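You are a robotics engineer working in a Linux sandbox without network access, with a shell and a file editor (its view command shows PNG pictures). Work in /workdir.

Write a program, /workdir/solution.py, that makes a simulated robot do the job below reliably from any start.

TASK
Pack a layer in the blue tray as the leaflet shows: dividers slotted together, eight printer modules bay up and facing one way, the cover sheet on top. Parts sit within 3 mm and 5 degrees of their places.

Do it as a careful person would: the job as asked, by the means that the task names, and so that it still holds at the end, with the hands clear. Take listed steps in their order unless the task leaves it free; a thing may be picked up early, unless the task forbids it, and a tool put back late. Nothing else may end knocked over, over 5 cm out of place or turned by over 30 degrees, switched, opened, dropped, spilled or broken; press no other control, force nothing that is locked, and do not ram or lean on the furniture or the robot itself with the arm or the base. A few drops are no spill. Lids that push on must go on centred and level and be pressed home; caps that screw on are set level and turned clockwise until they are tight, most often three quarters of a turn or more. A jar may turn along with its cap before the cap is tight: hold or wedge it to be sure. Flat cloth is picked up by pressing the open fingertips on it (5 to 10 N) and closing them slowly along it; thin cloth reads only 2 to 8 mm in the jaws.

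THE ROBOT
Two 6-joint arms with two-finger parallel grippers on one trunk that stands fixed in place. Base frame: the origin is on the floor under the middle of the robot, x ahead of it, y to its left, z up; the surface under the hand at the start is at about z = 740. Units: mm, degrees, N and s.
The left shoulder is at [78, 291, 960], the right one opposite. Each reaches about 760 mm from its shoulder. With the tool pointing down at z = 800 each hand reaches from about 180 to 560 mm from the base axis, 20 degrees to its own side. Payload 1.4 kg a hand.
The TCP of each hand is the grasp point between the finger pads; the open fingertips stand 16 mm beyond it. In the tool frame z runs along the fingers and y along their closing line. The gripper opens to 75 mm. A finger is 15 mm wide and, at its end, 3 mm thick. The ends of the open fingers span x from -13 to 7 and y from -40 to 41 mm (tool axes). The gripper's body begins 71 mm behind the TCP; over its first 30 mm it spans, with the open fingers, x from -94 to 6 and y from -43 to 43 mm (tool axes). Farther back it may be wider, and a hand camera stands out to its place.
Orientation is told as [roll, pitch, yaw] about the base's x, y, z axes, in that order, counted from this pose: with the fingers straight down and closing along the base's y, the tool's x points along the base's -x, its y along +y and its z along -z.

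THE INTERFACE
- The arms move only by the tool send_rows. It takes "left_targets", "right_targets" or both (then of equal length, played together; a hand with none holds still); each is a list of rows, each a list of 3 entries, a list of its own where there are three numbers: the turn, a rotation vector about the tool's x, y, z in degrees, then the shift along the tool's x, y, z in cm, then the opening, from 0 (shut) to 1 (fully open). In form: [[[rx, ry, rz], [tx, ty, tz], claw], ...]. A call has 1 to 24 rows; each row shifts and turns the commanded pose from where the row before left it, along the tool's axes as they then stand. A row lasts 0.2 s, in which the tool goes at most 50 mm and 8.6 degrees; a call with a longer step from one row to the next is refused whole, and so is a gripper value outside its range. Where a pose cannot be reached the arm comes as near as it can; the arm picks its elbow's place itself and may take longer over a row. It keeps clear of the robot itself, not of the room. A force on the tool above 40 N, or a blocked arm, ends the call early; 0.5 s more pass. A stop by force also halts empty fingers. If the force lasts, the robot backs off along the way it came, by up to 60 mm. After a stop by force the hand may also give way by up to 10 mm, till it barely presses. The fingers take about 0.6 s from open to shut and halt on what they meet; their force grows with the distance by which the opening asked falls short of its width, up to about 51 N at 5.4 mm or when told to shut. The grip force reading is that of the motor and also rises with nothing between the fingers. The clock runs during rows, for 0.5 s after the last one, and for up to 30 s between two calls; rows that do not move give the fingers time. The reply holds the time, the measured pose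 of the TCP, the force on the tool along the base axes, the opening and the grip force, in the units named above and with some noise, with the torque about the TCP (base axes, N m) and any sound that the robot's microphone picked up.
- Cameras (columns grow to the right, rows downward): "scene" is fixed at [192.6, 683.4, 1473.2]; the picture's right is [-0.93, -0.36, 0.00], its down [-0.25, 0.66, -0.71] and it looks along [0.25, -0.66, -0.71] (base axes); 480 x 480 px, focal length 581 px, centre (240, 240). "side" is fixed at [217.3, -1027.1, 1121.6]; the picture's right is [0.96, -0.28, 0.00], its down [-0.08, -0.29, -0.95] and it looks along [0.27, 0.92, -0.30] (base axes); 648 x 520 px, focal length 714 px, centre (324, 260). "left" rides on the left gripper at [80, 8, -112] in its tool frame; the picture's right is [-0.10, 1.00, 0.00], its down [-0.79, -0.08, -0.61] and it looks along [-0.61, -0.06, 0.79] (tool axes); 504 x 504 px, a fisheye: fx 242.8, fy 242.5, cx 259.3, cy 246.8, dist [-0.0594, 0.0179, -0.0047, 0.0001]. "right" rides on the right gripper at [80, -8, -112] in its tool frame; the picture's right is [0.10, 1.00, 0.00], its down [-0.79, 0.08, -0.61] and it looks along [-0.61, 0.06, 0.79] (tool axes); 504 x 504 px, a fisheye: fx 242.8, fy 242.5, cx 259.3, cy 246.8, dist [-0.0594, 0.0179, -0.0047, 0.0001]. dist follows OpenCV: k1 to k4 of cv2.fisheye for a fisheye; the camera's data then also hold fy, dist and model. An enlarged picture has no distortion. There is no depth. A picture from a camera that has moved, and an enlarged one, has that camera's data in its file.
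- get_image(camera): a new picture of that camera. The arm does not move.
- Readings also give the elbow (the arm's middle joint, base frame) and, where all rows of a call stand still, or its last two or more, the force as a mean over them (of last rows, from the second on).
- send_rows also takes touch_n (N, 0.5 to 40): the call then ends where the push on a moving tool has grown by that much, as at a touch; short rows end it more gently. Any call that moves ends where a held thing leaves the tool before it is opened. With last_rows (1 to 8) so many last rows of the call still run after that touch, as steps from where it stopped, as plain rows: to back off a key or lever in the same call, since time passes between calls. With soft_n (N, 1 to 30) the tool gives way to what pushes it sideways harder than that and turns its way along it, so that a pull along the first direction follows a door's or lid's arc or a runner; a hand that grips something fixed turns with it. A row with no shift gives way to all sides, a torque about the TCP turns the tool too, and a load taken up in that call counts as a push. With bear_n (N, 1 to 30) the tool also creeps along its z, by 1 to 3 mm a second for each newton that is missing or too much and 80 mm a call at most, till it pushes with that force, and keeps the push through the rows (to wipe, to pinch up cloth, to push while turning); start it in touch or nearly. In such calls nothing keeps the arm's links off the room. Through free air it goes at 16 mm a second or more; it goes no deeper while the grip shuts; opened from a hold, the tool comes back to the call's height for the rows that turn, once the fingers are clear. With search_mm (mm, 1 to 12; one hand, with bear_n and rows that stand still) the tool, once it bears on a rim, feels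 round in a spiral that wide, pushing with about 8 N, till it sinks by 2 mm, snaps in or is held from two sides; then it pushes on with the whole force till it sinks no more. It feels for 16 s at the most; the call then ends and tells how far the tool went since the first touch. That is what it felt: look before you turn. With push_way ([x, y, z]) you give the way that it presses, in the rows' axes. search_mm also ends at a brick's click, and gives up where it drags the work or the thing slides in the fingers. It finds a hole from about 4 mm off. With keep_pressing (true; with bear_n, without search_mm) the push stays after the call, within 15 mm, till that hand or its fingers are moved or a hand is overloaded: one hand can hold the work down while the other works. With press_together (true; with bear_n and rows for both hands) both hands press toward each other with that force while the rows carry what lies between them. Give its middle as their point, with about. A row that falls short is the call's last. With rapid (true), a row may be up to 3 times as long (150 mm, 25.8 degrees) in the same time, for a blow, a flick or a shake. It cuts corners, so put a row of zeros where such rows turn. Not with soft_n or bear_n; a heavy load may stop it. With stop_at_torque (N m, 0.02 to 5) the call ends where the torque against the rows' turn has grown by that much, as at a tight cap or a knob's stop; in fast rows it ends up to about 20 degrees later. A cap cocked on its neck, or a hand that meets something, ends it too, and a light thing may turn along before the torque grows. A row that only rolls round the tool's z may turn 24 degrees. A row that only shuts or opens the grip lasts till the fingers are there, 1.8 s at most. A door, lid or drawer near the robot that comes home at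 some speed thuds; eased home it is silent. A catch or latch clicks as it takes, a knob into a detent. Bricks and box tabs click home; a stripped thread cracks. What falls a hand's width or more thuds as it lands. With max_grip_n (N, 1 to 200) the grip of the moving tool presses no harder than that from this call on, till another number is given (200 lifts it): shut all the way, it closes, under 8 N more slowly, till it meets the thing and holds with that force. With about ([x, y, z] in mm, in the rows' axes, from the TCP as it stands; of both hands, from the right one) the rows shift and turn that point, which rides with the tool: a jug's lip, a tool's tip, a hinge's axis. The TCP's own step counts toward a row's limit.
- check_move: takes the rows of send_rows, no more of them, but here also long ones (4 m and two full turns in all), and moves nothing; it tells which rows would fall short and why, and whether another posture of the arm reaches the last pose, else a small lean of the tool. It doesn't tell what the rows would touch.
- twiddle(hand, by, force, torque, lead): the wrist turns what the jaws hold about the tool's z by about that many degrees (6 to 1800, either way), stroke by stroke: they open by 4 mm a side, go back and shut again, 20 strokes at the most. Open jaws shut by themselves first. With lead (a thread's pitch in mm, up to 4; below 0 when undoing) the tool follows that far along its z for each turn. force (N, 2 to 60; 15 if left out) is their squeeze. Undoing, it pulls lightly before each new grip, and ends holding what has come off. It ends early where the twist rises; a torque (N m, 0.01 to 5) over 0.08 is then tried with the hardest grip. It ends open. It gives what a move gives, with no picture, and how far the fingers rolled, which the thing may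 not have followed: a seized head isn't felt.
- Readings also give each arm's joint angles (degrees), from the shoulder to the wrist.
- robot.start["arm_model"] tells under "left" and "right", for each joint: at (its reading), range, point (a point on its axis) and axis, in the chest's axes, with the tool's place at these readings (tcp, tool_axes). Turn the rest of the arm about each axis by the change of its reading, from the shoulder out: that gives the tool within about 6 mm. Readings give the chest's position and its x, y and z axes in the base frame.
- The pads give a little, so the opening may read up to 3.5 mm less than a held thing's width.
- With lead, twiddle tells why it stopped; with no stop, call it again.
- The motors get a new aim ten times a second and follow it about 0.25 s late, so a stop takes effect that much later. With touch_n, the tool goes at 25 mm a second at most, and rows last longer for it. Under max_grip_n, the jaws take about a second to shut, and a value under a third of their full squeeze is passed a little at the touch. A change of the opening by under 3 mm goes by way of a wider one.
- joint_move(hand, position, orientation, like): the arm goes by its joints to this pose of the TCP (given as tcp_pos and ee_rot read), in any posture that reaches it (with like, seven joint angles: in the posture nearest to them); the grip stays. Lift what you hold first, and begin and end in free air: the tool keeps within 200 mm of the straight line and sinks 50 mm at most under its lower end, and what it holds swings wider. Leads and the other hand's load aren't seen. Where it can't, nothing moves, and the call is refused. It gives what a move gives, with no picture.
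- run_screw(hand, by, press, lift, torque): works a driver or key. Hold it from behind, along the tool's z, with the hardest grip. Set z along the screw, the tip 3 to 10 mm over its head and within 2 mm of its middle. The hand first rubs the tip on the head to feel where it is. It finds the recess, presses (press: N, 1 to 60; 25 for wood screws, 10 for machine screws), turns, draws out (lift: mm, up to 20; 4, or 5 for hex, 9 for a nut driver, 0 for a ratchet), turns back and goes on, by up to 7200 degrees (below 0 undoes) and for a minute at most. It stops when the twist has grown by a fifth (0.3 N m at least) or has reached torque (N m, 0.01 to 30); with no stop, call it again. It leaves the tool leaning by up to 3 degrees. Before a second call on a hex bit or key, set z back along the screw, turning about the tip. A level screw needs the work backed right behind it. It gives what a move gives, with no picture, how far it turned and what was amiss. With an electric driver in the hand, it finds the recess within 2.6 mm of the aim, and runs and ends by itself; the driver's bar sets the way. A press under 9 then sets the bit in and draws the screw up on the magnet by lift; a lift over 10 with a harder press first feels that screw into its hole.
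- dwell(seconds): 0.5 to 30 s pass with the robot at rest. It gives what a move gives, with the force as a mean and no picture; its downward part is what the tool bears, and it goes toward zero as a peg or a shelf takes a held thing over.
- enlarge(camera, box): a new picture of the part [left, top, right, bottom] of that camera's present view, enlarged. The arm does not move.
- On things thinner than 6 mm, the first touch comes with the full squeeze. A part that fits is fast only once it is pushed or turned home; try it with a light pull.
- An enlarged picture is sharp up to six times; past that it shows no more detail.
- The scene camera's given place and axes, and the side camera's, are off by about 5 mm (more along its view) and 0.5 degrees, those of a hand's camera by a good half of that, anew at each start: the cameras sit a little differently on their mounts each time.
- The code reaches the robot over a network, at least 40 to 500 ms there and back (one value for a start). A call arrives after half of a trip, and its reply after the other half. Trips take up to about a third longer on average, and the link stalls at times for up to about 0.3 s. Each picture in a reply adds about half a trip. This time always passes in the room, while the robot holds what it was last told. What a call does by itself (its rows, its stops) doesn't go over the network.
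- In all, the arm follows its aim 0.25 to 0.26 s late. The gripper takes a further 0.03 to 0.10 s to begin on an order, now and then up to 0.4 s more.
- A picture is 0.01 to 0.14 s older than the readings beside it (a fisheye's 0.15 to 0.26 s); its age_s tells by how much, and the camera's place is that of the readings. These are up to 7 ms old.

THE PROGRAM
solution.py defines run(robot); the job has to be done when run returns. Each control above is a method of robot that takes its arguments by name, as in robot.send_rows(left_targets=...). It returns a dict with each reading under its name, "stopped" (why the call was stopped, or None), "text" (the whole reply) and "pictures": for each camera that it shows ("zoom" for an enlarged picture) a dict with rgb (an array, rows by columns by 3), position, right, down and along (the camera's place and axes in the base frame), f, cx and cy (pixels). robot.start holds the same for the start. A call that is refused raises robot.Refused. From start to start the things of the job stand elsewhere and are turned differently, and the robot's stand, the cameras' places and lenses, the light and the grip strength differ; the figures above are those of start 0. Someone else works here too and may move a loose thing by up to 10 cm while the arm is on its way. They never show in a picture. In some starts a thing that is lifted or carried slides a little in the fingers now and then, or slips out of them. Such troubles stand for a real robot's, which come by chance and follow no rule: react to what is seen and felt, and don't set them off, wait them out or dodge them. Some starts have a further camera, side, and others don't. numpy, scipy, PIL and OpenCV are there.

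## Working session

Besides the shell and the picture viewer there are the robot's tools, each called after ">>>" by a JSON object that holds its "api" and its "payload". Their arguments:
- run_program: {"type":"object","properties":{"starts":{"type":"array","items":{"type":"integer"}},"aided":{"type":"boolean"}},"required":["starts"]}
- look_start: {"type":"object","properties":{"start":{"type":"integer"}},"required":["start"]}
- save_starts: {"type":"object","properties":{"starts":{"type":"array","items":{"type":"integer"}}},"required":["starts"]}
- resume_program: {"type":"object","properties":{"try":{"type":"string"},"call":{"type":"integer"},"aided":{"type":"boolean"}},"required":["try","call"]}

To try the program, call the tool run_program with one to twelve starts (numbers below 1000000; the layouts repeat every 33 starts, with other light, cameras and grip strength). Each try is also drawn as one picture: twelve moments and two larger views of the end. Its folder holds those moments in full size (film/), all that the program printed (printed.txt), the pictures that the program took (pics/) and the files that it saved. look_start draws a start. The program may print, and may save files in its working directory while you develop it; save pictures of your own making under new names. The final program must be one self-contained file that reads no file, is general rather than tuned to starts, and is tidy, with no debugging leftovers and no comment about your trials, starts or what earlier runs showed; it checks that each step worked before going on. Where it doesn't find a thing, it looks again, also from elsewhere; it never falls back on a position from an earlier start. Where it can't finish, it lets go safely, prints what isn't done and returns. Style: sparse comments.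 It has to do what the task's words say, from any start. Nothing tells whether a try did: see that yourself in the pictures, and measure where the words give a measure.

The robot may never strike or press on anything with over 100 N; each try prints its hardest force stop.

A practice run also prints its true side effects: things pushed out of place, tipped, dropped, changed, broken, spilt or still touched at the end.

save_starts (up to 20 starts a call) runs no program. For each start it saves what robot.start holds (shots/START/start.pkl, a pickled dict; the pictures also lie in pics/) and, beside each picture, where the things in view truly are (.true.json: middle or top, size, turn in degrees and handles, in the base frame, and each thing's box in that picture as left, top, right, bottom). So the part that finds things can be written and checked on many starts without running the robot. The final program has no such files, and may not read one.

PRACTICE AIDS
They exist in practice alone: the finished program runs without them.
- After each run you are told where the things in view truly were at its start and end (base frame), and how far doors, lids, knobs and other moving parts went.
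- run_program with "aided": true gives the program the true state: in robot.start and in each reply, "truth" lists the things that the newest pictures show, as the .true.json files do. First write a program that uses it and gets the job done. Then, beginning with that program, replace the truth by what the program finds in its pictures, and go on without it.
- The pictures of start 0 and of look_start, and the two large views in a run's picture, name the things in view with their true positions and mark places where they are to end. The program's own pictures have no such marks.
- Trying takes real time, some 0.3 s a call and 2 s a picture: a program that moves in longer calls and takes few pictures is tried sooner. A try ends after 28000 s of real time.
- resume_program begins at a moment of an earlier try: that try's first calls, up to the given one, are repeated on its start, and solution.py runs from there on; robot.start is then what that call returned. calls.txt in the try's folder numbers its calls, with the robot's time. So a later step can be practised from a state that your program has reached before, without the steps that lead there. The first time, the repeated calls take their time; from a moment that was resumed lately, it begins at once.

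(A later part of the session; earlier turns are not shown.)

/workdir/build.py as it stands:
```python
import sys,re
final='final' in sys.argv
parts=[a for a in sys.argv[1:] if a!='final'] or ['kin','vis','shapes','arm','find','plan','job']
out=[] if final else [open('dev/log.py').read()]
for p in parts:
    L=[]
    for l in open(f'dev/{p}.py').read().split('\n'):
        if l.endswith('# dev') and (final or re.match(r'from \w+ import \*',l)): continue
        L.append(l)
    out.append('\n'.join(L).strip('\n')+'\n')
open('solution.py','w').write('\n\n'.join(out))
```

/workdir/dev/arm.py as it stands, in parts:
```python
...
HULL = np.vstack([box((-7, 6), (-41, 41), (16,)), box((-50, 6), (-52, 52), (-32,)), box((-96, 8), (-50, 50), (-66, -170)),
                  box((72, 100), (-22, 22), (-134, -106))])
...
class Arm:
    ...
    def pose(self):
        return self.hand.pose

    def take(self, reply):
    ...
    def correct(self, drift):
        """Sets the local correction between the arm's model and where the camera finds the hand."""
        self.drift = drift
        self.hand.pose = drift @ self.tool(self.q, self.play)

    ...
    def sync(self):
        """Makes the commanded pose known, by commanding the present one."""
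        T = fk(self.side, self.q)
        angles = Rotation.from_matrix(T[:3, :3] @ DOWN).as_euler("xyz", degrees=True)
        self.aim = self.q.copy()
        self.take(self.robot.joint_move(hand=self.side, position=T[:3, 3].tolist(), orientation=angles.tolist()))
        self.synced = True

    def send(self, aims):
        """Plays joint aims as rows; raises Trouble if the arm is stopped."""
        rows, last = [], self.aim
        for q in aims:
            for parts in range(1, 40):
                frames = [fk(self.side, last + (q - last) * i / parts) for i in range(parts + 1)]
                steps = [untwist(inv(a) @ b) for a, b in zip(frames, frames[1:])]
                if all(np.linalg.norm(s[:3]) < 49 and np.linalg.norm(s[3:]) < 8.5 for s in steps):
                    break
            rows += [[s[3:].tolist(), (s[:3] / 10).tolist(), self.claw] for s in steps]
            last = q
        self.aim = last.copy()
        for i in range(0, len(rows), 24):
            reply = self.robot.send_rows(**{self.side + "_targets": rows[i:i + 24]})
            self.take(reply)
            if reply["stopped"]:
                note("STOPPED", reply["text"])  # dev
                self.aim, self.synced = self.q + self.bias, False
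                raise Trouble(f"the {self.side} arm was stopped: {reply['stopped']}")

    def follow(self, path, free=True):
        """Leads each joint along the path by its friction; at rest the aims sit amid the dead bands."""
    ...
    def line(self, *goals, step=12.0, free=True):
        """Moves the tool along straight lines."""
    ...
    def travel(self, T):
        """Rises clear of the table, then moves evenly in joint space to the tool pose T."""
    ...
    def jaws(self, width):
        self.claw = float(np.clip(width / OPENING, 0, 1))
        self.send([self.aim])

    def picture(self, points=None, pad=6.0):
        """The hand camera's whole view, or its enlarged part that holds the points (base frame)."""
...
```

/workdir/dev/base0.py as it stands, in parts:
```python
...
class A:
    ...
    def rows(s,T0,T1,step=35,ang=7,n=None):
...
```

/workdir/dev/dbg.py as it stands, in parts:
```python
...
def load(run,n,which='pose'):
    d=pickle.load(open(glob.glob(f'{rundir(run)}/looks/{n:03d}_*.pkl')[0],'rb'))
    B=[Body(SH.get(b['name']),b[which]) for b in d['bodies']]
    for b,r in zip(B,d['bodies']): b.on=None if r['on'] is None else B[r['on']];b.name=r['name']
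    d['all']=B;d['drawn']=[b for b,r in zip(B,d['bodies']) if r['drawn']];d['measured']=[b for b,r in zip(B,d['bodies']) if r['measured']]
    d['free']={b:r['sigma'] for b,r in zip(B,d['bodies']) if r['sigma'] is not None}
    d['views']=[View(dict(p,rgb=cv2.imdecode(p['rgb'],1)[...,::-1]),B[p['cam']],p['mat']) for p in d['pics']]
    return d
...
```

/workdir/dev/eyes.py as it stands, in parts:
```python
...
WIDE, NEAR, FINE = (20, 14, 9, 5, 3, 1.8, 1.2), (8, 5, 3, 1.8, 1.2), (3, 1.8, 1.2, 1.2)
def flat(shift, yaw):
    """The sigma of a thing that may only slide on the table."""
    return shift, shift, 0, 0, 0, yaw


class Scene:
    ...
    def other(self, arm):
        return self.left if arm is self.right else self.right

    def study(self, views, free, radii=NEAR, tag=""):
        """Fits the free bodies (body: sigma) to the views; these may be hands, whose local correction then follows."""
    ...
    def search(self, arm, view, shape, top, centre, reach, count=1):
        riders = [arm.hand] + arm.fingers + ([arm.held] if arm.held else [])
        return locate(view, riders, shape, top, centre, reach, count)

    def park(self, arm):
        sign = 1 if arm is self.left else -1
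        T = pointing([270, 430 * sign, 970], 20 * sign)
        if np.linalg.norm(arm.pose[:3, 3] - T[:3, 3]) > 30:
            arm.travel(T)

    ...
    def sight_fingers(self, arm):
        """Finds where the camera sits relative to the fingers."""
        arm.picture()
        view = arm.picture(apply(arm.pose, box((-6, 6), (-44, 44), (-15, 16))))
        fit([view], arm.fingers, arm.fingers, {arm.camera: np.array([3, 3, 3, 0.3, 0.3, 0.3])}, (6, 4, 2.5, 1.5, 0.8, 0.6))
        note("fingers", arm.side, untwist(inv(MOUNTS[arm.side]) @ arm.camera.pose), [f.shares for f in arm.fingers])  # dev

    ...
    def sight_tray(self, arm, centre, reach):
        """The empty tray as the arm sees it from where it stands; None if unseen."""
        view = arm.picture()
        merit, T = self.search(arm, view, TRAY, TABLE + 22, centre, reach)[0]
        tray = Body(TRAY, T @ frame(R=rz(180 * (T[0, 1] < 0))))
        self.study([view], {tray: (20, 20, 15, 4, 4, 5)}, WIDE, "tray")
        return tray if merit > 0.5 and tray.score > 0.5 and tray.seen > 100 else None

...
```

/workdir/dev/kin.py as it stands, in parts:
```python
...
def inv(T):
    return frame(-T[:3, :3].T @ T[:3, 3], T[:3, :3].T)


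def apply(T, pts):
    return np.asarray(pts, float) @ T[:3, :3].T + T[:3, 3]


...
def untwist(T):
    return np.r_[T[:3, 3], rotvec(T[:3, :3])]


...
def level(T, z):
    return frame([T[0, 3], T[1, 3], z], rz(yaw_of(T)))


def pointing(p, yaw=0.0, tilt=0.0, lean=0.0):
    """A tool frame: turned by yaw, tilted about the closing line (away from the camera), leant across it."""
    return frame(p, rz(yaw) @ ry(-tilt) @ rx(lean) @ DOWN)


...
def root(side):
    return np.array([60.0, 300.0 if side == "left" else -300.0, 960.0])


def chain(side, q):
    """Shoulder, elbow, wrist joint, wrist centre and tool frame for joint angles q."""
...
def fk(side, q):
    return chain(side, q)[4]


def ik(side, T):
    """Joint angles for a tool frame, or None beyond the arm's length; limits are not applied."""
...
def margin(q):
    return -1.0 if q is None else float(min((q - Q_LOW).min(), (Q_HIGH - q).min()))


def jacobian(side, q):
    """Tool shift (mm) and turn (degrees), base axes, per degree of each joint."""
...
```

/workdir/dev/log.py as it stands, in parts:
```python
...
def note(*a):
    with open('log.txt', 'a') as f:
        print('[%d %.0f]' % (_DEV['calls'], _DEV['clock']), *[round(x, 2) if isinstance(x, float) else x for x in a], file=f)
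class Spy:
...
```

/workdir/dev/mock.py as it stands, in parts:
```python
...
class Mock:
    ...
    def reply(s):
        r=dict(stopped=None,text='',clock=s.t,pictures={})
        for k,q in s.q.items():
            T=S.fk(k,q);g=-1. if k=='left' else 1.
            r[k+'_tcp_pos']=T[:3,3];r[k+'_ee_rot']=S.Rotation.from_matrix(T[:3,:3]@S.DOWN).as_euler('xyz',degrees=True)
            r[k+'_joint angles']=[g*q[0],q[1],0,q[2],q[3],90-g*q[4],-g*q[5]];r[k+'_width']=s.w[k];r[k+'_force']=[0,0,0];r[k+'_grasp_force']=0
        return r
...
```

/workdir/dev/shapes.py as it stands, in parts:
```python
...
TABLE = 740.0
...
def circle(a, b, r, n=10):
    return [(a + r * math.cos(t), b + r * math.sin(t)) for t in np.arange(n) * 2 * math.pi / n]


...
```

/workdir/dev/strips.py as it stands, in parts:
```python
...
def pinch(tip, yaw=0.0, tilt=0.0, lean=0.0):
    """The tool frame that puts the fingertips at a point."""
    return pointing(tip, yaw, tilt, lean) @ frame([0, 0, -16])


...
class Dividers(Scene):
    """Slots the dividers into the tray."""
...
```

```bash
cd /workdir; cat > dev/x3.py <<'E'
from strips import *  # dev
def run(robot):
    robot=Spy(robot);S=Dividers(robot);a=S.right
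    for b in S.arms: b.sync()
    S.park(S.left);a.travel(pointing([370,-190,960],0,25));S.sight_fingers(a)
    S.tray=S.sight_tray(a,(500,-180),270);S.tray.pose=level(S.tray.pose,TABLE)
    a.travel(S.tray.pose@pinch([0,-20,130],90,5))
    S.tray=S.sight_tray(a,S.tray.pose[:2,3],100);S.things.append(S.tray)
    T=S.tray.pose;S.tray.pose=level(T,TABLE);a.correct(S.tray.pose@inv(T)@a.drift)
    def probe(poses):
        last=fk('right',a.aim);rows=[]
        for P in poses:
            s=untwist(inv(last)@P);rows.append([s[3:].tolist(),(s[:3]/10).tolist(),1]);last=P
        note('CHECK',robot.check_move(right_targets=rows)['text'])
    for yaw in (90,-90,0):
        probe([pointing([60+r,-300,780],yaw) for r in (260,230,200,180,160,140,120,100)])
    probe([pointing([250,y,780],0) for y in (-200,-100,0,100,200)])
    probe([pointing([x,0,900],20) for x in (350,300,250,200,150,100)])
    a.jaws(3)
    a.line(S.tray.pose@pinch([0,-20,45],90,5))
    R=[]
    def look():
        S.study([a.picture()],{a.hand:(4,4,4,1,1,1)},NEAR,'b')
    S.study([a.picture()],{a.hand:(10,10,10,3,3,3),S.tray:flat(0,0)},WIDE,'b')
    for j in range(6):
        for d in [1.0,.2,.2,-.1,-.1,-.1,-.1,-.1,-.2,-.4,.1,.1,.1,.1,.2,.4,-1.0,-.3,.5,-.5]:
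            if j in(2,3): d*=1.6
            if j==1: d=-d
            a.follow([a.q+d*np.eye(6)[j]],free=False)
            S.study([a.picture()],{a.hand:(4,4,4,1,1,1),S.tray:flat(0,0)},FINE,'b')
            R.append((j,d,a.q,a.pose.copy(),a.hand.cov,a.bias.copy()))
    pickle.dump(R,open('steps.pkl','wb'))
E
python - <<'E'
s=open('/workdir/dev/arm.py').read()
s=s.replace('''            self.take(reply)
            if reply["stopped"]:''','''            self.take(reply)
            if np.abs(self.q - self.aim).max() > 3 and i + 24 >= len(rows):  # dev
                note("FAR", self.q - self.aim, reply["text"])  # dev
            if reply["stopped"]:''')
open('/workdir/dev/arm.py','w').write(s)
E
python build.py kin vis shapes arm find eyes strips x3
```

```text
(no output)
```

>>> {"api": "run_program", "payload": {"starts": [0,8]}}

```text
start 0: the program ran to its end; ended at 257 s after 257 calls; force stops 0; side effects: ly tray is still touched; picture: runs/012_start0/film.png
truly, at the start (base frame, mm): blue layer tray middle [477.0, -142.0, 751.0], turned 96.0 degrees; long divider middle [355.0, -94.0, 756.0], turned -85.0 degrees; short divider middle [325.0, -96.0, 756.0], turned -85.0 degrees; short divider middle [296.0, -99.0, 756.0], turned -85.0 degrees; short divider middle [266.0, -101.0, 756.0], turned -85.0 degrees; finished printer module middle [241.0, 207.0, 760.0], turned 35.0 degrees; finished printer module middle [273.0, 86.0, 760.0], turned 97.0 degrees; finished printer module middle [348.0, 255.0, 759.0], turned 116.0 degrees; finished printer module middle [451.0, 100.0, 759.0], turned -11.0 degrees; finished printer module middle [455.0, 236.0, 759.0], turned -94.0 degrees; finished printer module middle [488.0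, 339.0, 756.0], turned 4.0 degrees; finished printer module middle [607.0, 341.0, 756.0], turned 75.0 degrees; finished printer module middle [733.0, 141.0, 756.0], turned 114.0 degrees; cover sheet middle [374.0, -471.0, 776.0], turned 7.0 degrees; divider rack middle [310.0, -97.0, 746.0], turned -85.0 degrees; feed card middle [410.0, 185.0, 741.0], turned -90.0 degrees
truly, at the end (base frame, mm): blue layer tray middle [477.0, -142.0, 751.0], turned 96.0 degrees; long divider middle [355.0, -94.0, 756.0], turned -85.0 degrees; short divider middle [325.0, -96.0, 756.0], turned -85.0 degrees; short divider middle [296.0, -99.0, 756.0], turned -85.0 degrees; short divider middle [266.0, -101.0, 756.0], turned -85.0 degrees; finished printer module middle [241.0, 207.0, 760.0], turned 35.0 degrees; finished printer module middle [273.0, 86.0, 760.0], turned 97.0 degrees; finished printer module middle [348.0, 255.0, 759.0], turned 116.0 degrees; finished printer module middle [451.0, 100.0, 759.0], turned -11.0 degrees; finished printer module middle [455.0, 236.0, 759.0], turned -94.0 degrees; finished printer module middle [488.0, 339.0, 756.0], turned 4.0 degrees; finished printer module middle [607.0, 341.0, 756.0], turned 75.0 degrees; finished printer module middle [733.0, 141.0, 756.0], turned 114.0 degrees; cover sheet middle [374.0, -471.0, 776.0], turned 7.0 degrees; divider rack middle [310.0, -97.0, 746.0], turned -85.0 degrees; network lead middle [305.0, 440.0, 743.0]

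start 8: the program ran to its end; ended at 255 s after 257 calls; force stops 0; side effects: none; picture: runs/012_start8/film.png
truly, at the start (base frame, mm): blue layer tray middle [474.0, -207.0, 751.0], turned -88.0 degrees; long divider middle [356.0, -228.0, 756.0], turned -88.0 degrees; short divider middle [326.0, -229.0, 756.0], turned -88.0 degrees; short divider middle [296.0, -231.0, 756.0], turned -88.0 degrees; short divider middle [266.0, -232.0, 756.0], turned -88.0 degrees; finished printer module middle [556.0, 236.0, 756.0], turned -169.0 degrees; finished printer module middle [263.0, -98.0, 756.0], turned -168.0 degrees; finished printer module middle [357.0, 197.0, 758.0], turned 95.0 degrees; finished printer module middle [355.0, 30.0, 759.0], turned -88.0 degrees; finished printer module middle [661.0, 89.0, 756.0], turned 133.0 degrees; finished printer module middle [443.0, 32.0, 759.0], turned -90.0 degrees; finished printer module middle [529.0, 135.0, 759.0], turned -89.0 degrees; finished printer module middle [531.0, 33.0, 759.0], turned -93.0 degrees; cover sheet middle [353.0, -526.0, 776.0], turned -16.0 degrees; divider rack middle [311.0, -230.0, 746.0], turned -88.0 degrees; feed card middle [397.0, 82.0, 741.0], turned -89.0 degrees
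truly, at the end (base frame, mm): blue layer tray middle [474.0, -207.0, 751.0], turned -88.0 degrees; long divider middle [356.0, -228.0, 756.0], turned -88.0 degrees; short divider middle [326.0, -229.0, 756.0], turned -88.0 degrees; short divider middle [296.0, -231.0, 756.0], turned -88.0 degrees; short divider middle [266.0, -232.0, 756.0], turned -88.0 degrees; finished printer module middle [556.0, 236.0, 756.0], turned -169.0 degrees; finished printer module middle [263.0, -98.0, 756.0], turned -168.0 degrees; finished printer module middle [357.0, 197.0, 758.0], turned 95.0 degrees; finished printer module middle [355.0, 30.0, 759.0], turned -88.0 degrees; finished printer module middle [661.0, 89.0, 756.0], turned 133.0 degrees; finished printer module middle [443.0, 32.0, 759.0], turned -90.0 degrees; finished printer module middle [529.0, 135.0, 759.0], turned -89.0 degrees; finished printer module middle [531.0, 33.0, 759.0], turned -93.0 degrees; cover sheet middle [353.0, -526.0, 776.0], turned -16.0 degrees; divider rack middle [311.0, -230.0, 746.0], turned -88.0 degrees; power lead middle [304.0, 450.0, 743.0]
```

```bash
cd /workdir; sed -n '/CHECK/,$p' runs/012_start0/log.txt | grep -v "^      PALM\|^      TRAY\|look" | cut -c1-600 | head -40; cat > dev/t.py <<'E'
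import sys;sys.path.insert(0,'/workdir/dev')
from arm import *
for s in (0,8):
    R=pickle.load(open(f'/workdir/runs/012_start{s}/steps.pkl','rb'))
    print('start',s,R[0][2])
    for j in range(6):
        rows=[]
        for i in range(1,len(R)):
            if R[i][0]!=j: continue
            _,d,q,T,cov,b=R[i];q0,T0=R[i-1][2:4]
            J=np.kron(np.eye(2),T[:3,:3].T)@jacobian('right',q);e=untwist(inv(T0)@T)-J@(q-q0)
            W=np.linalg.inv(cov);x=(J[:,j]@W@e)/(J[:,j]@W@J[:,j]);r=e-J[:,j]*x
            rows.append((d,(q-q0)[j],x,np.abs(np.delete(q-q0,j)).max(),np.linalg.norm(r[:3])))
        rows=np.array(rows).T
        print('J',j+1);
        for n,r in zip(('ask ','enc ','link-enc cum','other','res mm'),(rows[0],rows[1],np.cumsum(rows[2]),rows[3],rows[4])): 
            if n in('other',) : continue
            print('   %-12s'%n,' '.join('%5.2f'%v for v in r))
E
python dev/t.py
```

```text
[10 11] CHECK right hand would fall short: row 5, 6, 7, 8 (row 5: the arm would meet the robot's body; short by 7.0 mm and 0.0 degrees; no clear posture reaches the last pose from here)
[11 11] CHECK right hand would fall short: row 5, 6, 7, 8 (row 5: the arm would meet the robot's body; short by 8.0 mm and 0.0 degrees; no clear posture reaches the last pose from here)
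[12 11] CHECK right hand would fall short: row 7, 8 (row 7: the arm would meet the robot's body; short by 22.0 mm and 0.0 degrees; no clear posture reaches the last pose from here)
[13 11] CHECK right hand would fall short: row 5 (row 5: the arm can't take that pose from this posture; short by 21.0 mm and 0.0 degrees; no clear posture reaches the last pose from here; it does with the tool turned by [15.0, 0.0, 0.0] degrees about the base axes)
[14 11] CHECK every row is in reach
start 0 [ 21.02  49.09  75.91  51.41   0.02 -13.65]
J 1
   ask           0.20  0.20 -0.10 -0.10 -0.10 -0.10 -0.10 -0.20 -0.40  0.10  0.10  0.10  0.10  0.20  0.40 -1.00 -0.30  0.50 -0.50
   enc           0.09  0.12 -0.13  0.02 -0.11 -0.12 -0.03 -0.24 -0.35  0.10 -0.05  0.09  0.10  0.12  0.25 -0.97 -0.27  0.42 -0.43
   link-enc cum  0.03  0.00  0.15  0.01  0.12  0.15  0.21  0.13  0.22  0.11  0.18  0.09 -0.01  0.05  0.01  0.25  0.21  0.02  0.23
   res mm        0.08  0.12  0.27  0.25  0.17  0.17  0.16  0.10  0.22  0.28  0.09  0.13  0.15  0.44  0.13  0.43  0.32  0.19  0.11
J 2
   ask          -1.00 -0.20 -0.20  0.10  0.10  0.10  0.10  0.10  0.20  0.40 -0.10 -0.10 -0.10 -0.10 -0.20 -0.40  1.00  0.30 -0.50  0.50
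   enc          -0.23  0.04 -0.03  0.12  0.23  0.13  0.09  0.09  0.02  0.17  0.01 -0.00  0.05 -0.01  0.02 -0.14  0.64  0.10 -0.01  0.27
   link-enc cum  0.01 -0.05 -0.04 -0.01 -0.06 -0.04 -0.06 -0.03 -0.03 -0.02 -0.04  0.00 -0.05 -0.04 -0.09  0.02 -0.10 -0.00 -0.01 -0.02
   res mm        0.29  0.14  0.17  0.18  1.55  0.17  0.60  0.29  0.17  0.59  0.52  0.41  0.17  0.22  0.49  0.11  0.28  0.52  0.45  0.05
J 3
   ask           1.60  0.32  0.32 -0.16 -0.16 -0.16 -0.16 -0.16 -0.32 -0.64  0.16  0.16  0.16  0.16  0.32  0.64 -1.60 -0.48  0.80 -0.80
   enc           1.64  0.69  0.38 -0.13 -0.13 -0.01 -0.02 -0.08 -0.29 -0.18  0.38  0.63  0.58  0.56  0.34  1.11 -1.04 -0.20  1.13 -0.23
   link-enc cum -0.04 -0.16 -0.08 -0.05 -0.12 -0.13 -0.09 -0.08 -0.03 -0.07 -0.10 -0.04 -0.04 -0.05 -0.10 -0.07 -0.11 -0.11 -0.16 -0.02
   res mm        0.49  0.33  0.17  0.21  0.88  0.19  0.35  0.29  0.34  0.13  0.11  0.29  0.44  0.57  0.11  0.82  0.16  0.26  0.42  0.88
J 4
   ask           1.60  0.32  0.32 -0.16 -0.16 -0.16 -0.16 -0.16 -0.32 -0.64  0.16  0.16  0.16  0.16  0.32  0.64 -1.60 -0.48  0.80 -0.80
   enc           1.29  0.15  0.13 -0.28 -0.28 -0.40 -0.53 -0.26 -0.27 -0.66  0.20  0.03  0.10  0.15 -0.06 -0.02 -1.61 -0.67 -0.00 -0.22
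   link-enc cum -0.41 -0.41 -0.30 -0.27 -0.46 -0.26 -0.25 -0.25 -0.23 -0.18 -0.24 -0.30 -0.19 -0.33 -0.42 -0.40 -0.37 -0.43 -0.21 -0.12
   res mm        0.90  0.38  0.26  0.23  0.68  0.40  0.04  0.21  0.50  0.68  0.05  0.20  0.72  0.24  0.53  0.35  0.59  0.22  0.43  0.38
J 5
   ask           1.00  0.20  0.20 -0.10 -0.10 -0.10 -0.10 -0.10 -0.20 -0.40  0.10  0.10  0.10  0.10  0.20  0.40 -1.00 -0.30  0.50 -0.50
   enc           0.22 -0.01 -0.12  0.00  0.00  0.00 -0.00  0.00 -0.00 -0.10  0.03  0.02 -0.03  0.10  0.31  0.20 -0.20  0.06  0.25 -0.11
   link-enc cum -0.09  0.09  0.16  0.10  0.10  0.09  0.11  0.10  0.08  0.08  0.10  0.12  0.19  0.13  0.24  0.12  0.17  0.04  0.05  0.14
   res mm        0.73  0.72  0.48  0.28  0.17  0.39  0.04  0.05  0.15  0.10  0.13  0.31  0.30  0.16  0.23  0.26  0.14  0.81  0.69  0.45
J 6
   ask           1.00  0.20  0.20 -0.10 -0.10 -0.10 -0.10 -0.10 -0.20 -0.40  0.10  0.10  0.10  0.10  0.20  0.40 -1.00 -0.30  0.50 -0.50
   enc           0.98  0.19  0.02 -0.11 -0.10 -0.07 -0.04 -0.08 -0.10 -0.13  0.09  0.12  0.15  0.04  0.09  0.32 -0.50  0.01  0.41 -0.20
   link-enc cum  0.05 -0.02 -0.04 -0.11 -0.09 -0.15 -0.15 -0.11 -0.10 -0.12 -0.12  0.01 -0.00  0.01 -0.02 -0.08 -0.03 -0.03 -0.06 -0.08
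   res mm        0.43  0.16  0.27  0.29  0.22  0.65  0.35  0.21  0.16  0.27  0.13  1.20  0.29  0.22  0.17  0.49  0.32  0.29  0.23  0.46
start 8 [13.08 44.72 84.69 47.59  0.42 -8.58]
J 1
   ask           0.20  0.20 -0.10 -0.10 -0.10 -0.10 -0.10 -0.20 -0.40  0.10  0.10  0.10  0.10  0.20  0.40 -1.00 -0.30  0.50 -0.50
   enc           0.12  0.07 -0.15 -0.12 -0.14 -0.14 -0.06 -0.20 -0.36 -0.04  0.09  0.06  0.07  0.20  0.31 -0.97 -0.41  0.33 -0.52
   link-enc cum -0.05 -0.07  0.05  0.01  0.02  0.01  0.01  0.11  0.06  0.07 -0.04 -0.03 -0.05 -0.02 -0.13 -0.01  0.11 -0.10  0.12
   res mm        0.30  0.25  0.27  0.29  0.23  0.16  0.21  0.32  0.28  0.08  0.57  0.49  0.17  0.34  0.25  0.52  0.24  0.22  0.30
J 2
   ask          -1.00 -0.20 -0.20  0.10  0.10  0.10  0.10  0.10  0.20  0.40 -0.10 -0.10 -0.10 -0.10 -0.20 -0.40  1.00  0.30 -0.50  0.50
   enc          -0.20  0.06 -0.01  0.18  0.26  0.30  0.13  0.32  0.13  0.22  0.01  0.01 -0.05  0.03 -0.04 -0.05  0.78  0.46  0.07  0.20
   link-enc cum  0.07 -0.05 -0.00 -0.01  0.03 -0.06 -0.06 -0.04  0.00 -0.04 -0.05 -0.08 -0.02 -0.02 -0.05 -0.03 -0.03 -0.00 -0.09 -0.03
   res mm        0.31  0.61  0.43  0.49  0.37  0.75  0.14  0.23  0.32  0.15  0.07  0.34  0.95  0.19  0.63  0.19  0.29  0.49  0.36  0.52
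J 3
   ask           1.60  0.32  0.32 -0.16 -0.16 -0.16 -0.16 -0.16 -0.32 -0.64  0.16  0.16  0.16  0.16  0.32  0.64 -1.60 -0.48  0.80 -0.80
   enc           1.44  0.18  0.04 -0.72 -0.60 -0.54 -0.92 -0.50 -0.71 -1.05  0.01  0.13  0.36  0.21  0.23  0.33 -1.70 -0.57  0.71 -1.13
   link-enc cum -0.16 -0.09 -0.16 -0.05 -0.02 -0.02 -0.04  0.06  0.02  0.03  0.03  0.01 -0.01 -0.01 -0.06  0.04  0.09  0.09  0.05  0.02
   res mm        0.80  0.24  0.57  0.54  0.23  0.49  0.19  0.50  0.37  0.48  0.32  0.20  0.43  0.37  0.81  0.35  0.77  0.34  0.42  1.47
J 4
   ask           1.60  0.32  0.32 -0.16 -0.16 -0.16 -0.16 -0.16 -0.32 -0.64  0.16  0.16  0.16  0.16  0.32  0.64 -1.60 -0.48  0.80 -0.80
   enc           2.09  0.57  0.65 -0.03 -0.09 -0.25 -0.09  0.25 -0.05 -0.40  0.72  0.76  0.77  0.38  0.60  0.96 -1.34 -0.44  1.02 -0.88
   link-enc cum -0.14  0.07  0.01  0.07  0.01 -0.05  0.09 -0.11  0.04  0.06  0.02  0.01  0.06 -0.02  0.06 -0.05 -0.02  0.04  0.01 -0.01
   res mm        0.28  0.84  0.18  0.16  0.71  0.88  0.19  0.70  0.59  0.65  0.59  0.21  0.73  0.51  0.35  0.15  0.78  0.14  0.64  0.63
J 5
   ask           1.00  0.20  0.20 -0.10 -0.10 -0.10 -0.10 -0.10 -0.20 -0.40  0.10  0.10  0.10  0.10  0.20  0.40 -1.00 -0.30  0.50 -0.50
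   enc           1.06  0.28  0.30 -0.19 -0.16 -0.10 -0.05 -0.10 -0.16 -0.20  0.26  0.18  0.17  0.14  0.20  0.58 -0.84 -0.22  0.66 -0.56
   link-enc cum -0.03 -0.03 -0.03 -0.21 -0.13 -0.10 -0.13 -0.10 -0.13 -0.04 -0.01  0.12  0.03 -0.01  0.01 -0.08 -0.11 -0.09  0.01 -0.06
   res mm        0.27  0.60  0.24  1.12  0.71  0.38  0.25  0.06  0.33  0.46  0.18  0.43  0.10  0.11  0.53  0.19  0.42  0.49  0.87  0.74
J 6
   ask           1.00  0.20  0.20 -0.10 -0.10 -0.10 -0.10 -0.10 -0.20 -0.40  0.10  0.10  0.10  0.10  0.20  0.40 -1.00 -0.30  0.50 -0.50
   enc           0.91  0.20  0.19 -0.12 -0.11 -0.19 -0.09 -0.10 -0.16 -0.14  0.20  0.19  0.19  0.23  0.25  0.46 -1.02 -0.19  0.38 -0.40
   link-enc cum  0.01 -0.03  0.00 -0.02 -0.02  0.03  0.00  0.02 -0.04 -0.08 -0.03 -0.05 -0.03 -0.05 -0.03 -0.08 -0.05 -0.08 -0.08 -0.07
   res mm        0.45  0.34  0.80  0.26  0.20  0.30  0.20  0.20  0.32  0.21  0.19  0.45  0.25  0.35  0.30  0.49  0.34  0.42  0.29  0.75
```

```bash
cd /workdir; cat > dev/x3.py <<'E'
from strips import *  # dev
def run(robot):
    robot=Spy(robot);S=Dividers(robot);a=S.right
    for b in S.arms: b.sync()
    S.park(S.left);a.travel(pointing([370,-250,900],0,10));R=[]
    rng=np.random.default_rng(0)
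    def probe(arm,q,kind):
        last=fk(arm.side,arm.aim);rows=[]
        for s in np.arange(1,7)/6:
            P=fk(arm.side,arm.aim+(q-arm.aim)*s);d=untwist(inv(last)@P);rows.append([d[3:].tolist(),(d[:3]/10).tolist(),1]);last=P
        try: R.append((kind,arm.side,arm.aim.copy(),q,S.other(arm).q,robot.check_move(**{arm.side+'_targets':rows})['text']))
        except robot.Refused as e: note(e)
    n=0
    while n<260:
        r,az=rng.uniform(110,330),rng.uniform(-80,100)
        T=pointing([60+r*math.cos(math.radians(az)),-300+r*math.sin(math.radians(az)),rng.choice([770,770,830,950])],az+rng.uniform(-110,110),rng.uniform(-20,45),rng.uniform(-15,15))
        q=ik('right',T)
        if margin(q)>3: probe(a,q,'own');n+=1
    n=0
    while n<60:
        q=np.array([rng.uniform(-30,40),rng.uniform(50,95),rng.uniform(15,35),rng.uniform(0,80),rng.uniform(-30,30),rng.uniform(-90,90)])
        if fk('right',q)[2,3]>760: probe(a,q,'far');n+=1
    a.travel(pointing([500,-150,850],90,5));n=0
    while n<200:
        T=pointing([rng.uniform(250,560),rng.uniform(-150,150),rng.uniform(800,980)],rng.uniform(-120,20),rng.uniform(0,55),0)
        q=ik('left',T)
        if margin(q)>3: probe(S.left,q,'other');n+=1
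    pickle.dump(R,open('probe.pkl','wb'))
E
python build.py kin vis shapes arm find eyes strips x3
```

```text
(no output)
```

>>> {"api": "run_program", "payload": {"starts": [3], "aided": true}}

```text
start 3: the program ran to its end; ended at 80 s after 525 calls; force stops 0; side effects: none; picture: runs/013_start3/film.png
truly, at the start (base frame, mm): blue layer tray middle [597.0, -109.0, 751.0], turned 97.0 degrees; long divider middle [471.0, -91.0, 756.0], turned -91.0 degrees; short divider middle [441.0, -91.0, 756.0], turned -91.0 degrees; short divider middle [411.0, -90.0, 756.0], turned -91.0 degrees; short divider middle [381.0, -90.0, 756.0], turned -91.0 degrees; finished printer module middle [341.0, 348.0, 758.0], turned 70.0 degrees; finished printer module middle [353.0, 180.0, 760.0], turned 147.0 degrees; finished printer module middle [720.0, 357.0, 756.0], turned -18.0 degrees; finished printer module middle [377.0, 65.0, 756.0], turned -125.0 degrees; finished printer module middle [581.0, 344.0, 760.0], turned 40.0 degrees; finished printer module middle [588.0, 132.0, 758.0], turned 44.0 degrees; finished printer module middle [463.0, 394.0, 756.0], turned -71.0 degrees; finished printer module middle [746.0, 178.0, 756.0], turned -120.0 degrees; cover sheet middle [498.0, -409.0, 776.0], turned -6.0 degrees; sheet rest middle [498.0, -409.0, 757.0], turned -6.0 degrees; red keypad box middle [405.0, -670.0, 749.0], turned -94.0 degrees
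truly, at the end (base frame, mm): blue layer tray middle [597.0, -109.0, 751.0], turned 97.0 degrees; long divider middle [471.0, -91.0, 756.0], turned -91.0 degrees; short divider middle [441.0, -91.0, 756.0], turned -91.0 degrees; short divider middle [411.0, -90.0, 756.0], turned -91.0 degrees; short divider middle [381.0, -90.0, 756.0], turned -91.0 degrees; finished printer module middle [341.0, 348.0, 758.0], turned 70.0 degrees; finished printer module middle [353.0, 180.0, 760.0], turned 147.0 degrees; finished printer module middle [720.0, 357.0, 756.0], turned -18.0 degrees; finished printer module middle [377.0, 65.0, 756.0], turned -125.0 degrees; finished printer module middle [581.0, 344.0, 760.0], turned 40.0 degrees; finished printer module middle [588.0, 132.0, 758.0], turned 44.0 degrees; finished printer module middle [463.0, 394.0, 756.0], turned -71.0 degrees; finished printer module middle [746.0, 178.0, 756.0], turned -120.0 degrees; cover sheet middle [498.0, -409.0, 776.0], turned -6.0 degrees; divider rack middle [426.0, -91.0, 746.0], turned -91.0 degrees; network lead middle [405.0, 490.0, 743.0]
```

```bash
cd /workdir; cat > dev/t.py <<'E'
import sys,re;sys.path.insert(0,'/workdir/dev')
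from arm import *
import collections
R=pickle.load(open(f'/workdir/runs/013_start3/probe.pkl','rb'))
print(collections.Counter((r[0],re.sub(r'[\d.]+','',r[5].split('(')[-1].split(';')[0])) for r in R))
def skel(side,q):
    s,e,j,w,T=chain(side,q);P=[s,e,j,w,apply(T,[-44,0,-70]),T[:3,3]]
    return np.vstack([np.linspace(a,b,8) for a,b in zip(P,P[1:])])
own=[]
for k,side,q0,q,qo,t in R:
    bad='fall short' in t and re.search(r'6 \(',t) is not None
    s,e,j,w,T=chain(side,q);c=root(side)
    rad=lambda p:np.hypot(*(p-c)[:2])
    if k=='own': own.append((bad,rad(j),rad(w),rad(apply(T,[-44,0,-70])),rad(T[:3,3]),rad(apply(T,[86,0,-120])),T[2,3],*q))
own=np.array(own);np.set_printoptions(precision=0,suppress=True,linewidth=170)
B=own[own[:,0]==1];G=own[own[:,0]==0];print(len(B),len(G))
print('bad, largest min radius');print(B[np.argsort(-B[:,2:5].min(1))][:22])
print('good, smallest');print(G[np.argsort(G[:,2:5].min(1))][:10])
print('far',sorted((round(q[2]),int('short' in t)) for k,_,_,q,_,t in R if k=='far'))
print('other',sorted((round(np.linalg.norm(skel('left',q)[:,None]-skel('right',qo),axis=2).min()),int('short' in t)) for k,_,_,q,qo,t in R if k=='other')[40:150:2])
E
python dev/t.py
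```

```text
Counter({('other', 'every row is in reach'): 167, ('own', 'every row is in reach'): 159, ('own', "row : the arm would meet the robot's body"): 101, ('far', 'every row is in reach'): 60, ('other', 'row : the arm would meet the other arm'): 33})
101 159
bad, largest min radius
[[   1.  327.  335.  346.  329.  286.  770.   92.   29.  119.   26.   11.   55.]
 [   1.  436.  414.  385.  323.  277.  770.   73.   52.   86.   60.    8.   -1.]
 [   1.  376.  362.  345.  313.  315.  770.   86.   38.  106.   47.    6.   64.]
 [   1.  285.  293.  305.  326.  337.  830.   78.   16.  128.   30.   14.  -96.]
 [   1.  352.  338.  322.  286.  256.  770.   55.   37.  114.   40.   16.  -41.]
 [   1.  266.  284.  309.  326.  302.  950.  107.   -0.  116.   49.  -43.  -81.]
 [   1.  251.  276.  309.  298.  195.  770.   71.   18.  139.    3.   -0.  -28.]
 [   1.  249.  272.  301.  282.  163.  770.   72.   17.  140.    5.    9.    6.]
 [   1.  240.  272.  313.  305.  178.  770.   78.   17.  142.   -5.    3.   10.]
 [   1.  237.  268.  307.  312.  225.  770.   60.   20.  144.   -8.  -33.  -43.]
 [   1.  280.  281.  284.  268.  227.  770.  101.   25.  133.   21.  -16.   51.]
 [   1.  266.  269.  273.  266.  261.  830.   93.   10.  131.   37.   -3.   71.]
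 [   1.  246.  265.  291.  284.  213.  770.   75.   18.  141.    6.  -29.  -48.]
 [   1.  373.  352.  324.  264.  226.  830.   84.   32.  104.   61.    5.   22.]
 [   1.  360.  341.  317.  261.  214.  830.   78.   30.  108.   57.    9.  -16.]
 [   1.  244.  258.  275.  252.  172.  770.   51.   15.  141.   13.   -9.  -33.]
 [   1.  225.  244.  269.  248.  146.  770.  -28.   13.  145.    7.   -4.   21.]
 [   1.  226.  242.  264.  274.  261.  830.   79.    1.  140.   26.  -24.  -81.]
 [   1.  241.  239.  245.  255.  278.  770.   99.   18.  142.   22.  -37. -104.]
 [   1.  315.  303.  288.  238.  172.  770.   64.   31.  123.   36.  -14.    8.]
 [   1.  218.  238.  264.  260.  209.  830.   87.   -1.  142.   23.   -9.  -56.]
 [   1.  276.  262.  251.  236.  261.  830.   85.   12.  129.   50.   31.   92.]]
good, smallest
[[  0. 102. 114. 131. 113.  64. 950.  62. -40. 138.  72.  10. -26.]
 [  0. 199. 183. 165. 113.  47. 950. -25. -15. 129.  79. -14.  -3.]
 [  0. 216. 197. 172. 114.  75. 950. -43. -11. 126.  80.  -0.  17.]
 [  0. 150. 153. 159. 124.  33. 950.  49. -28. 133.  72.  15.  -5.]
 [  0. 198. 176. 149. 135. 171. 950.  86. -15. 131.  81. -13.  65.]
 [  0. 148. 149. 150. 139. 152. 950. -17. -28. 132.  75.   1.  65.]
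 [  0. 200. 194. 187. 141.  75. 950. -55. -16. 126.  74. -14. -20.]
 [  0. 199. 191. 180. 141. 101. 950.  58. -16. 127.  75.  -7.  30.]
 [  0. 228. 209. 185. 143. 131. 950. -19.  -8. 124.  79.   8. -37.]
 [  0. 146. 157. 172. 144.  63. 950. -35. -29. 132.  68. -14. -24.]]
far [(15, 0), (15, 0), (16, 0), (16, 0), (16, 0), (16, 0), (16, 0), (16, 0), (17, 0), (17, 0), (17, 0), (17, 0), (17, 0), (18, 0), (18, 0), (18, 0), (18, 0), (19, 0), (20, 0), (20, 0), (21, 0), (21, 0), (22, 0), (22, 0), (22, 0), (22, 0), (22, 0), (22, 0), (23, 0), (24, 0), (24, 0), (24, 0), (24, 0), (24, 0), (25, 0), (25, 0), (25, 0), (26, 0), (26, 0), (26, 0), (26, 0), (27, 0), (28, 0), (29, 0), (29, 0), (29, 0), (29, 0), (30, 0), (30, 0), (30, 0), (31, 0), (31, 0), (32, 0), (32, 0), (33, 0), (33, 0), (33, 0), (33, 0), (33, 0), (34, 0)]
other [(112, 1), (116, 0), (119, 0), (121, 0), (125, 0), (127, 0), (128, 0), (128, 0), (131, 0), (132, 0), (134, 0), (137, 0), (140, 0), (141, 0), (145, 0), (146, 0), (148, 0), (149, 0), (153, 0), (155, 0), (156, 0), (158, 0), (159, 0), (164, 0), (172, 0), (175, 0), (177, 0), (177, 0), (180, 0), (181, 0), (182, 0), (185, 0), (186, 0), (187, 0), (189, 0), (192, 0), (195, 0), (201, 0), (204, 0), (204, 0), (205, 0), (207, 0), (209, 0), (211, 0), (214, 0), (215, 0), (218, 0), (222, 0), (226, 0), (230, 0), (235, 0), (237, 0), (238, 0), (240, 0), (243, 0)]
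```

```bash
cd /workdir; cat > dev/t.py <<'E'
import sys,re;sys.path.insert(0,'/workdir/dev')
from arm import *
R=pickle.load(open(f'/workdir/runs/013_start3/probe.pkl','rb'))
im=np.full((900,1400,3),255,np.uint8)
for k,side,q0,q,qo,t in R:
    if k!='own':continue
    m=re.search(r'row ([\d, ]+) \(',t);rows=[int(x) for x in m[1].split(',')] if m else []
    for i in range(1,7):
        if rows and i>rows[0]: break
        qq=q0+(q-q0)*i/6;s,e,j,w,T=chain(side,qq);bad=i in rows
        H=apply(T,HULL[:-8]);p=H[np.argmin(H[:,0]+H[:,2])]
        c=(0,0,255) if bad else (0,160,0)
        P=apply(T,[-44,0,-70])
        tip=apply(T,[0,0,16])
        if tip[2]<800: cv2.circle(im,(int(700-(tip[1]+700)),int(450-tip[0])),3,c,-1)
        else: cv2.circle(im,(int(1400-(P[1]+700)),int(450-P[0])),3,c,-1)
        if tip[1]>-180: cv2.circle(im,(int(100+tip[0]),int(900-(tip[2]-700))),3,c,-1)
        else: cv2.circle(im,(int(800+np.hypot(P[0]-60,P[1]+300)),int(900-(tip[2]-700))),3,c,-1)
for x0 in(0,700):
    cv2.circle(im,(x0+300,390),5,(0,0,0),-1)
    for r in(100,200):cv2.circle(im,(x0+300,390),r,(200,200,200),1)
    for x in range(0,400,100): cv2.line(im,(x0+100+x,600),(x0+100+x,900),(200,200,200))
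for z in range(700,1000,50): cv2.line(im,(0,1600-z),(1400,1600-z),(200,200,200))
cv2.imwrite('m.png',im)
print(sorted((round(np.linalg.norm(np.vstack([np.linspace(a,b,8) for P in [list(chain('left',q)[:4])+[apply(fk('left',q),[-44,0,-70]),fk('left',q)[:3,3]]] for a,b in zip(P,P[1:])])[:,None]-np.vstack([np.linspace(a,b,8) for P in [list(chain('right',qo)[:4])+[apply(fk('right',qo),[-44,0,-70]),fk('right',qo)[:3,3]]] for a,b in zip(P,P[1:])]),axis=2).min())) for k,_,_,q,qo,t in R if k=='other' and 'short' in t)[-8:])
E
python dev/t.py
```

```text
[104, 105, 112, 118, 130, 131, 140, 147]
```

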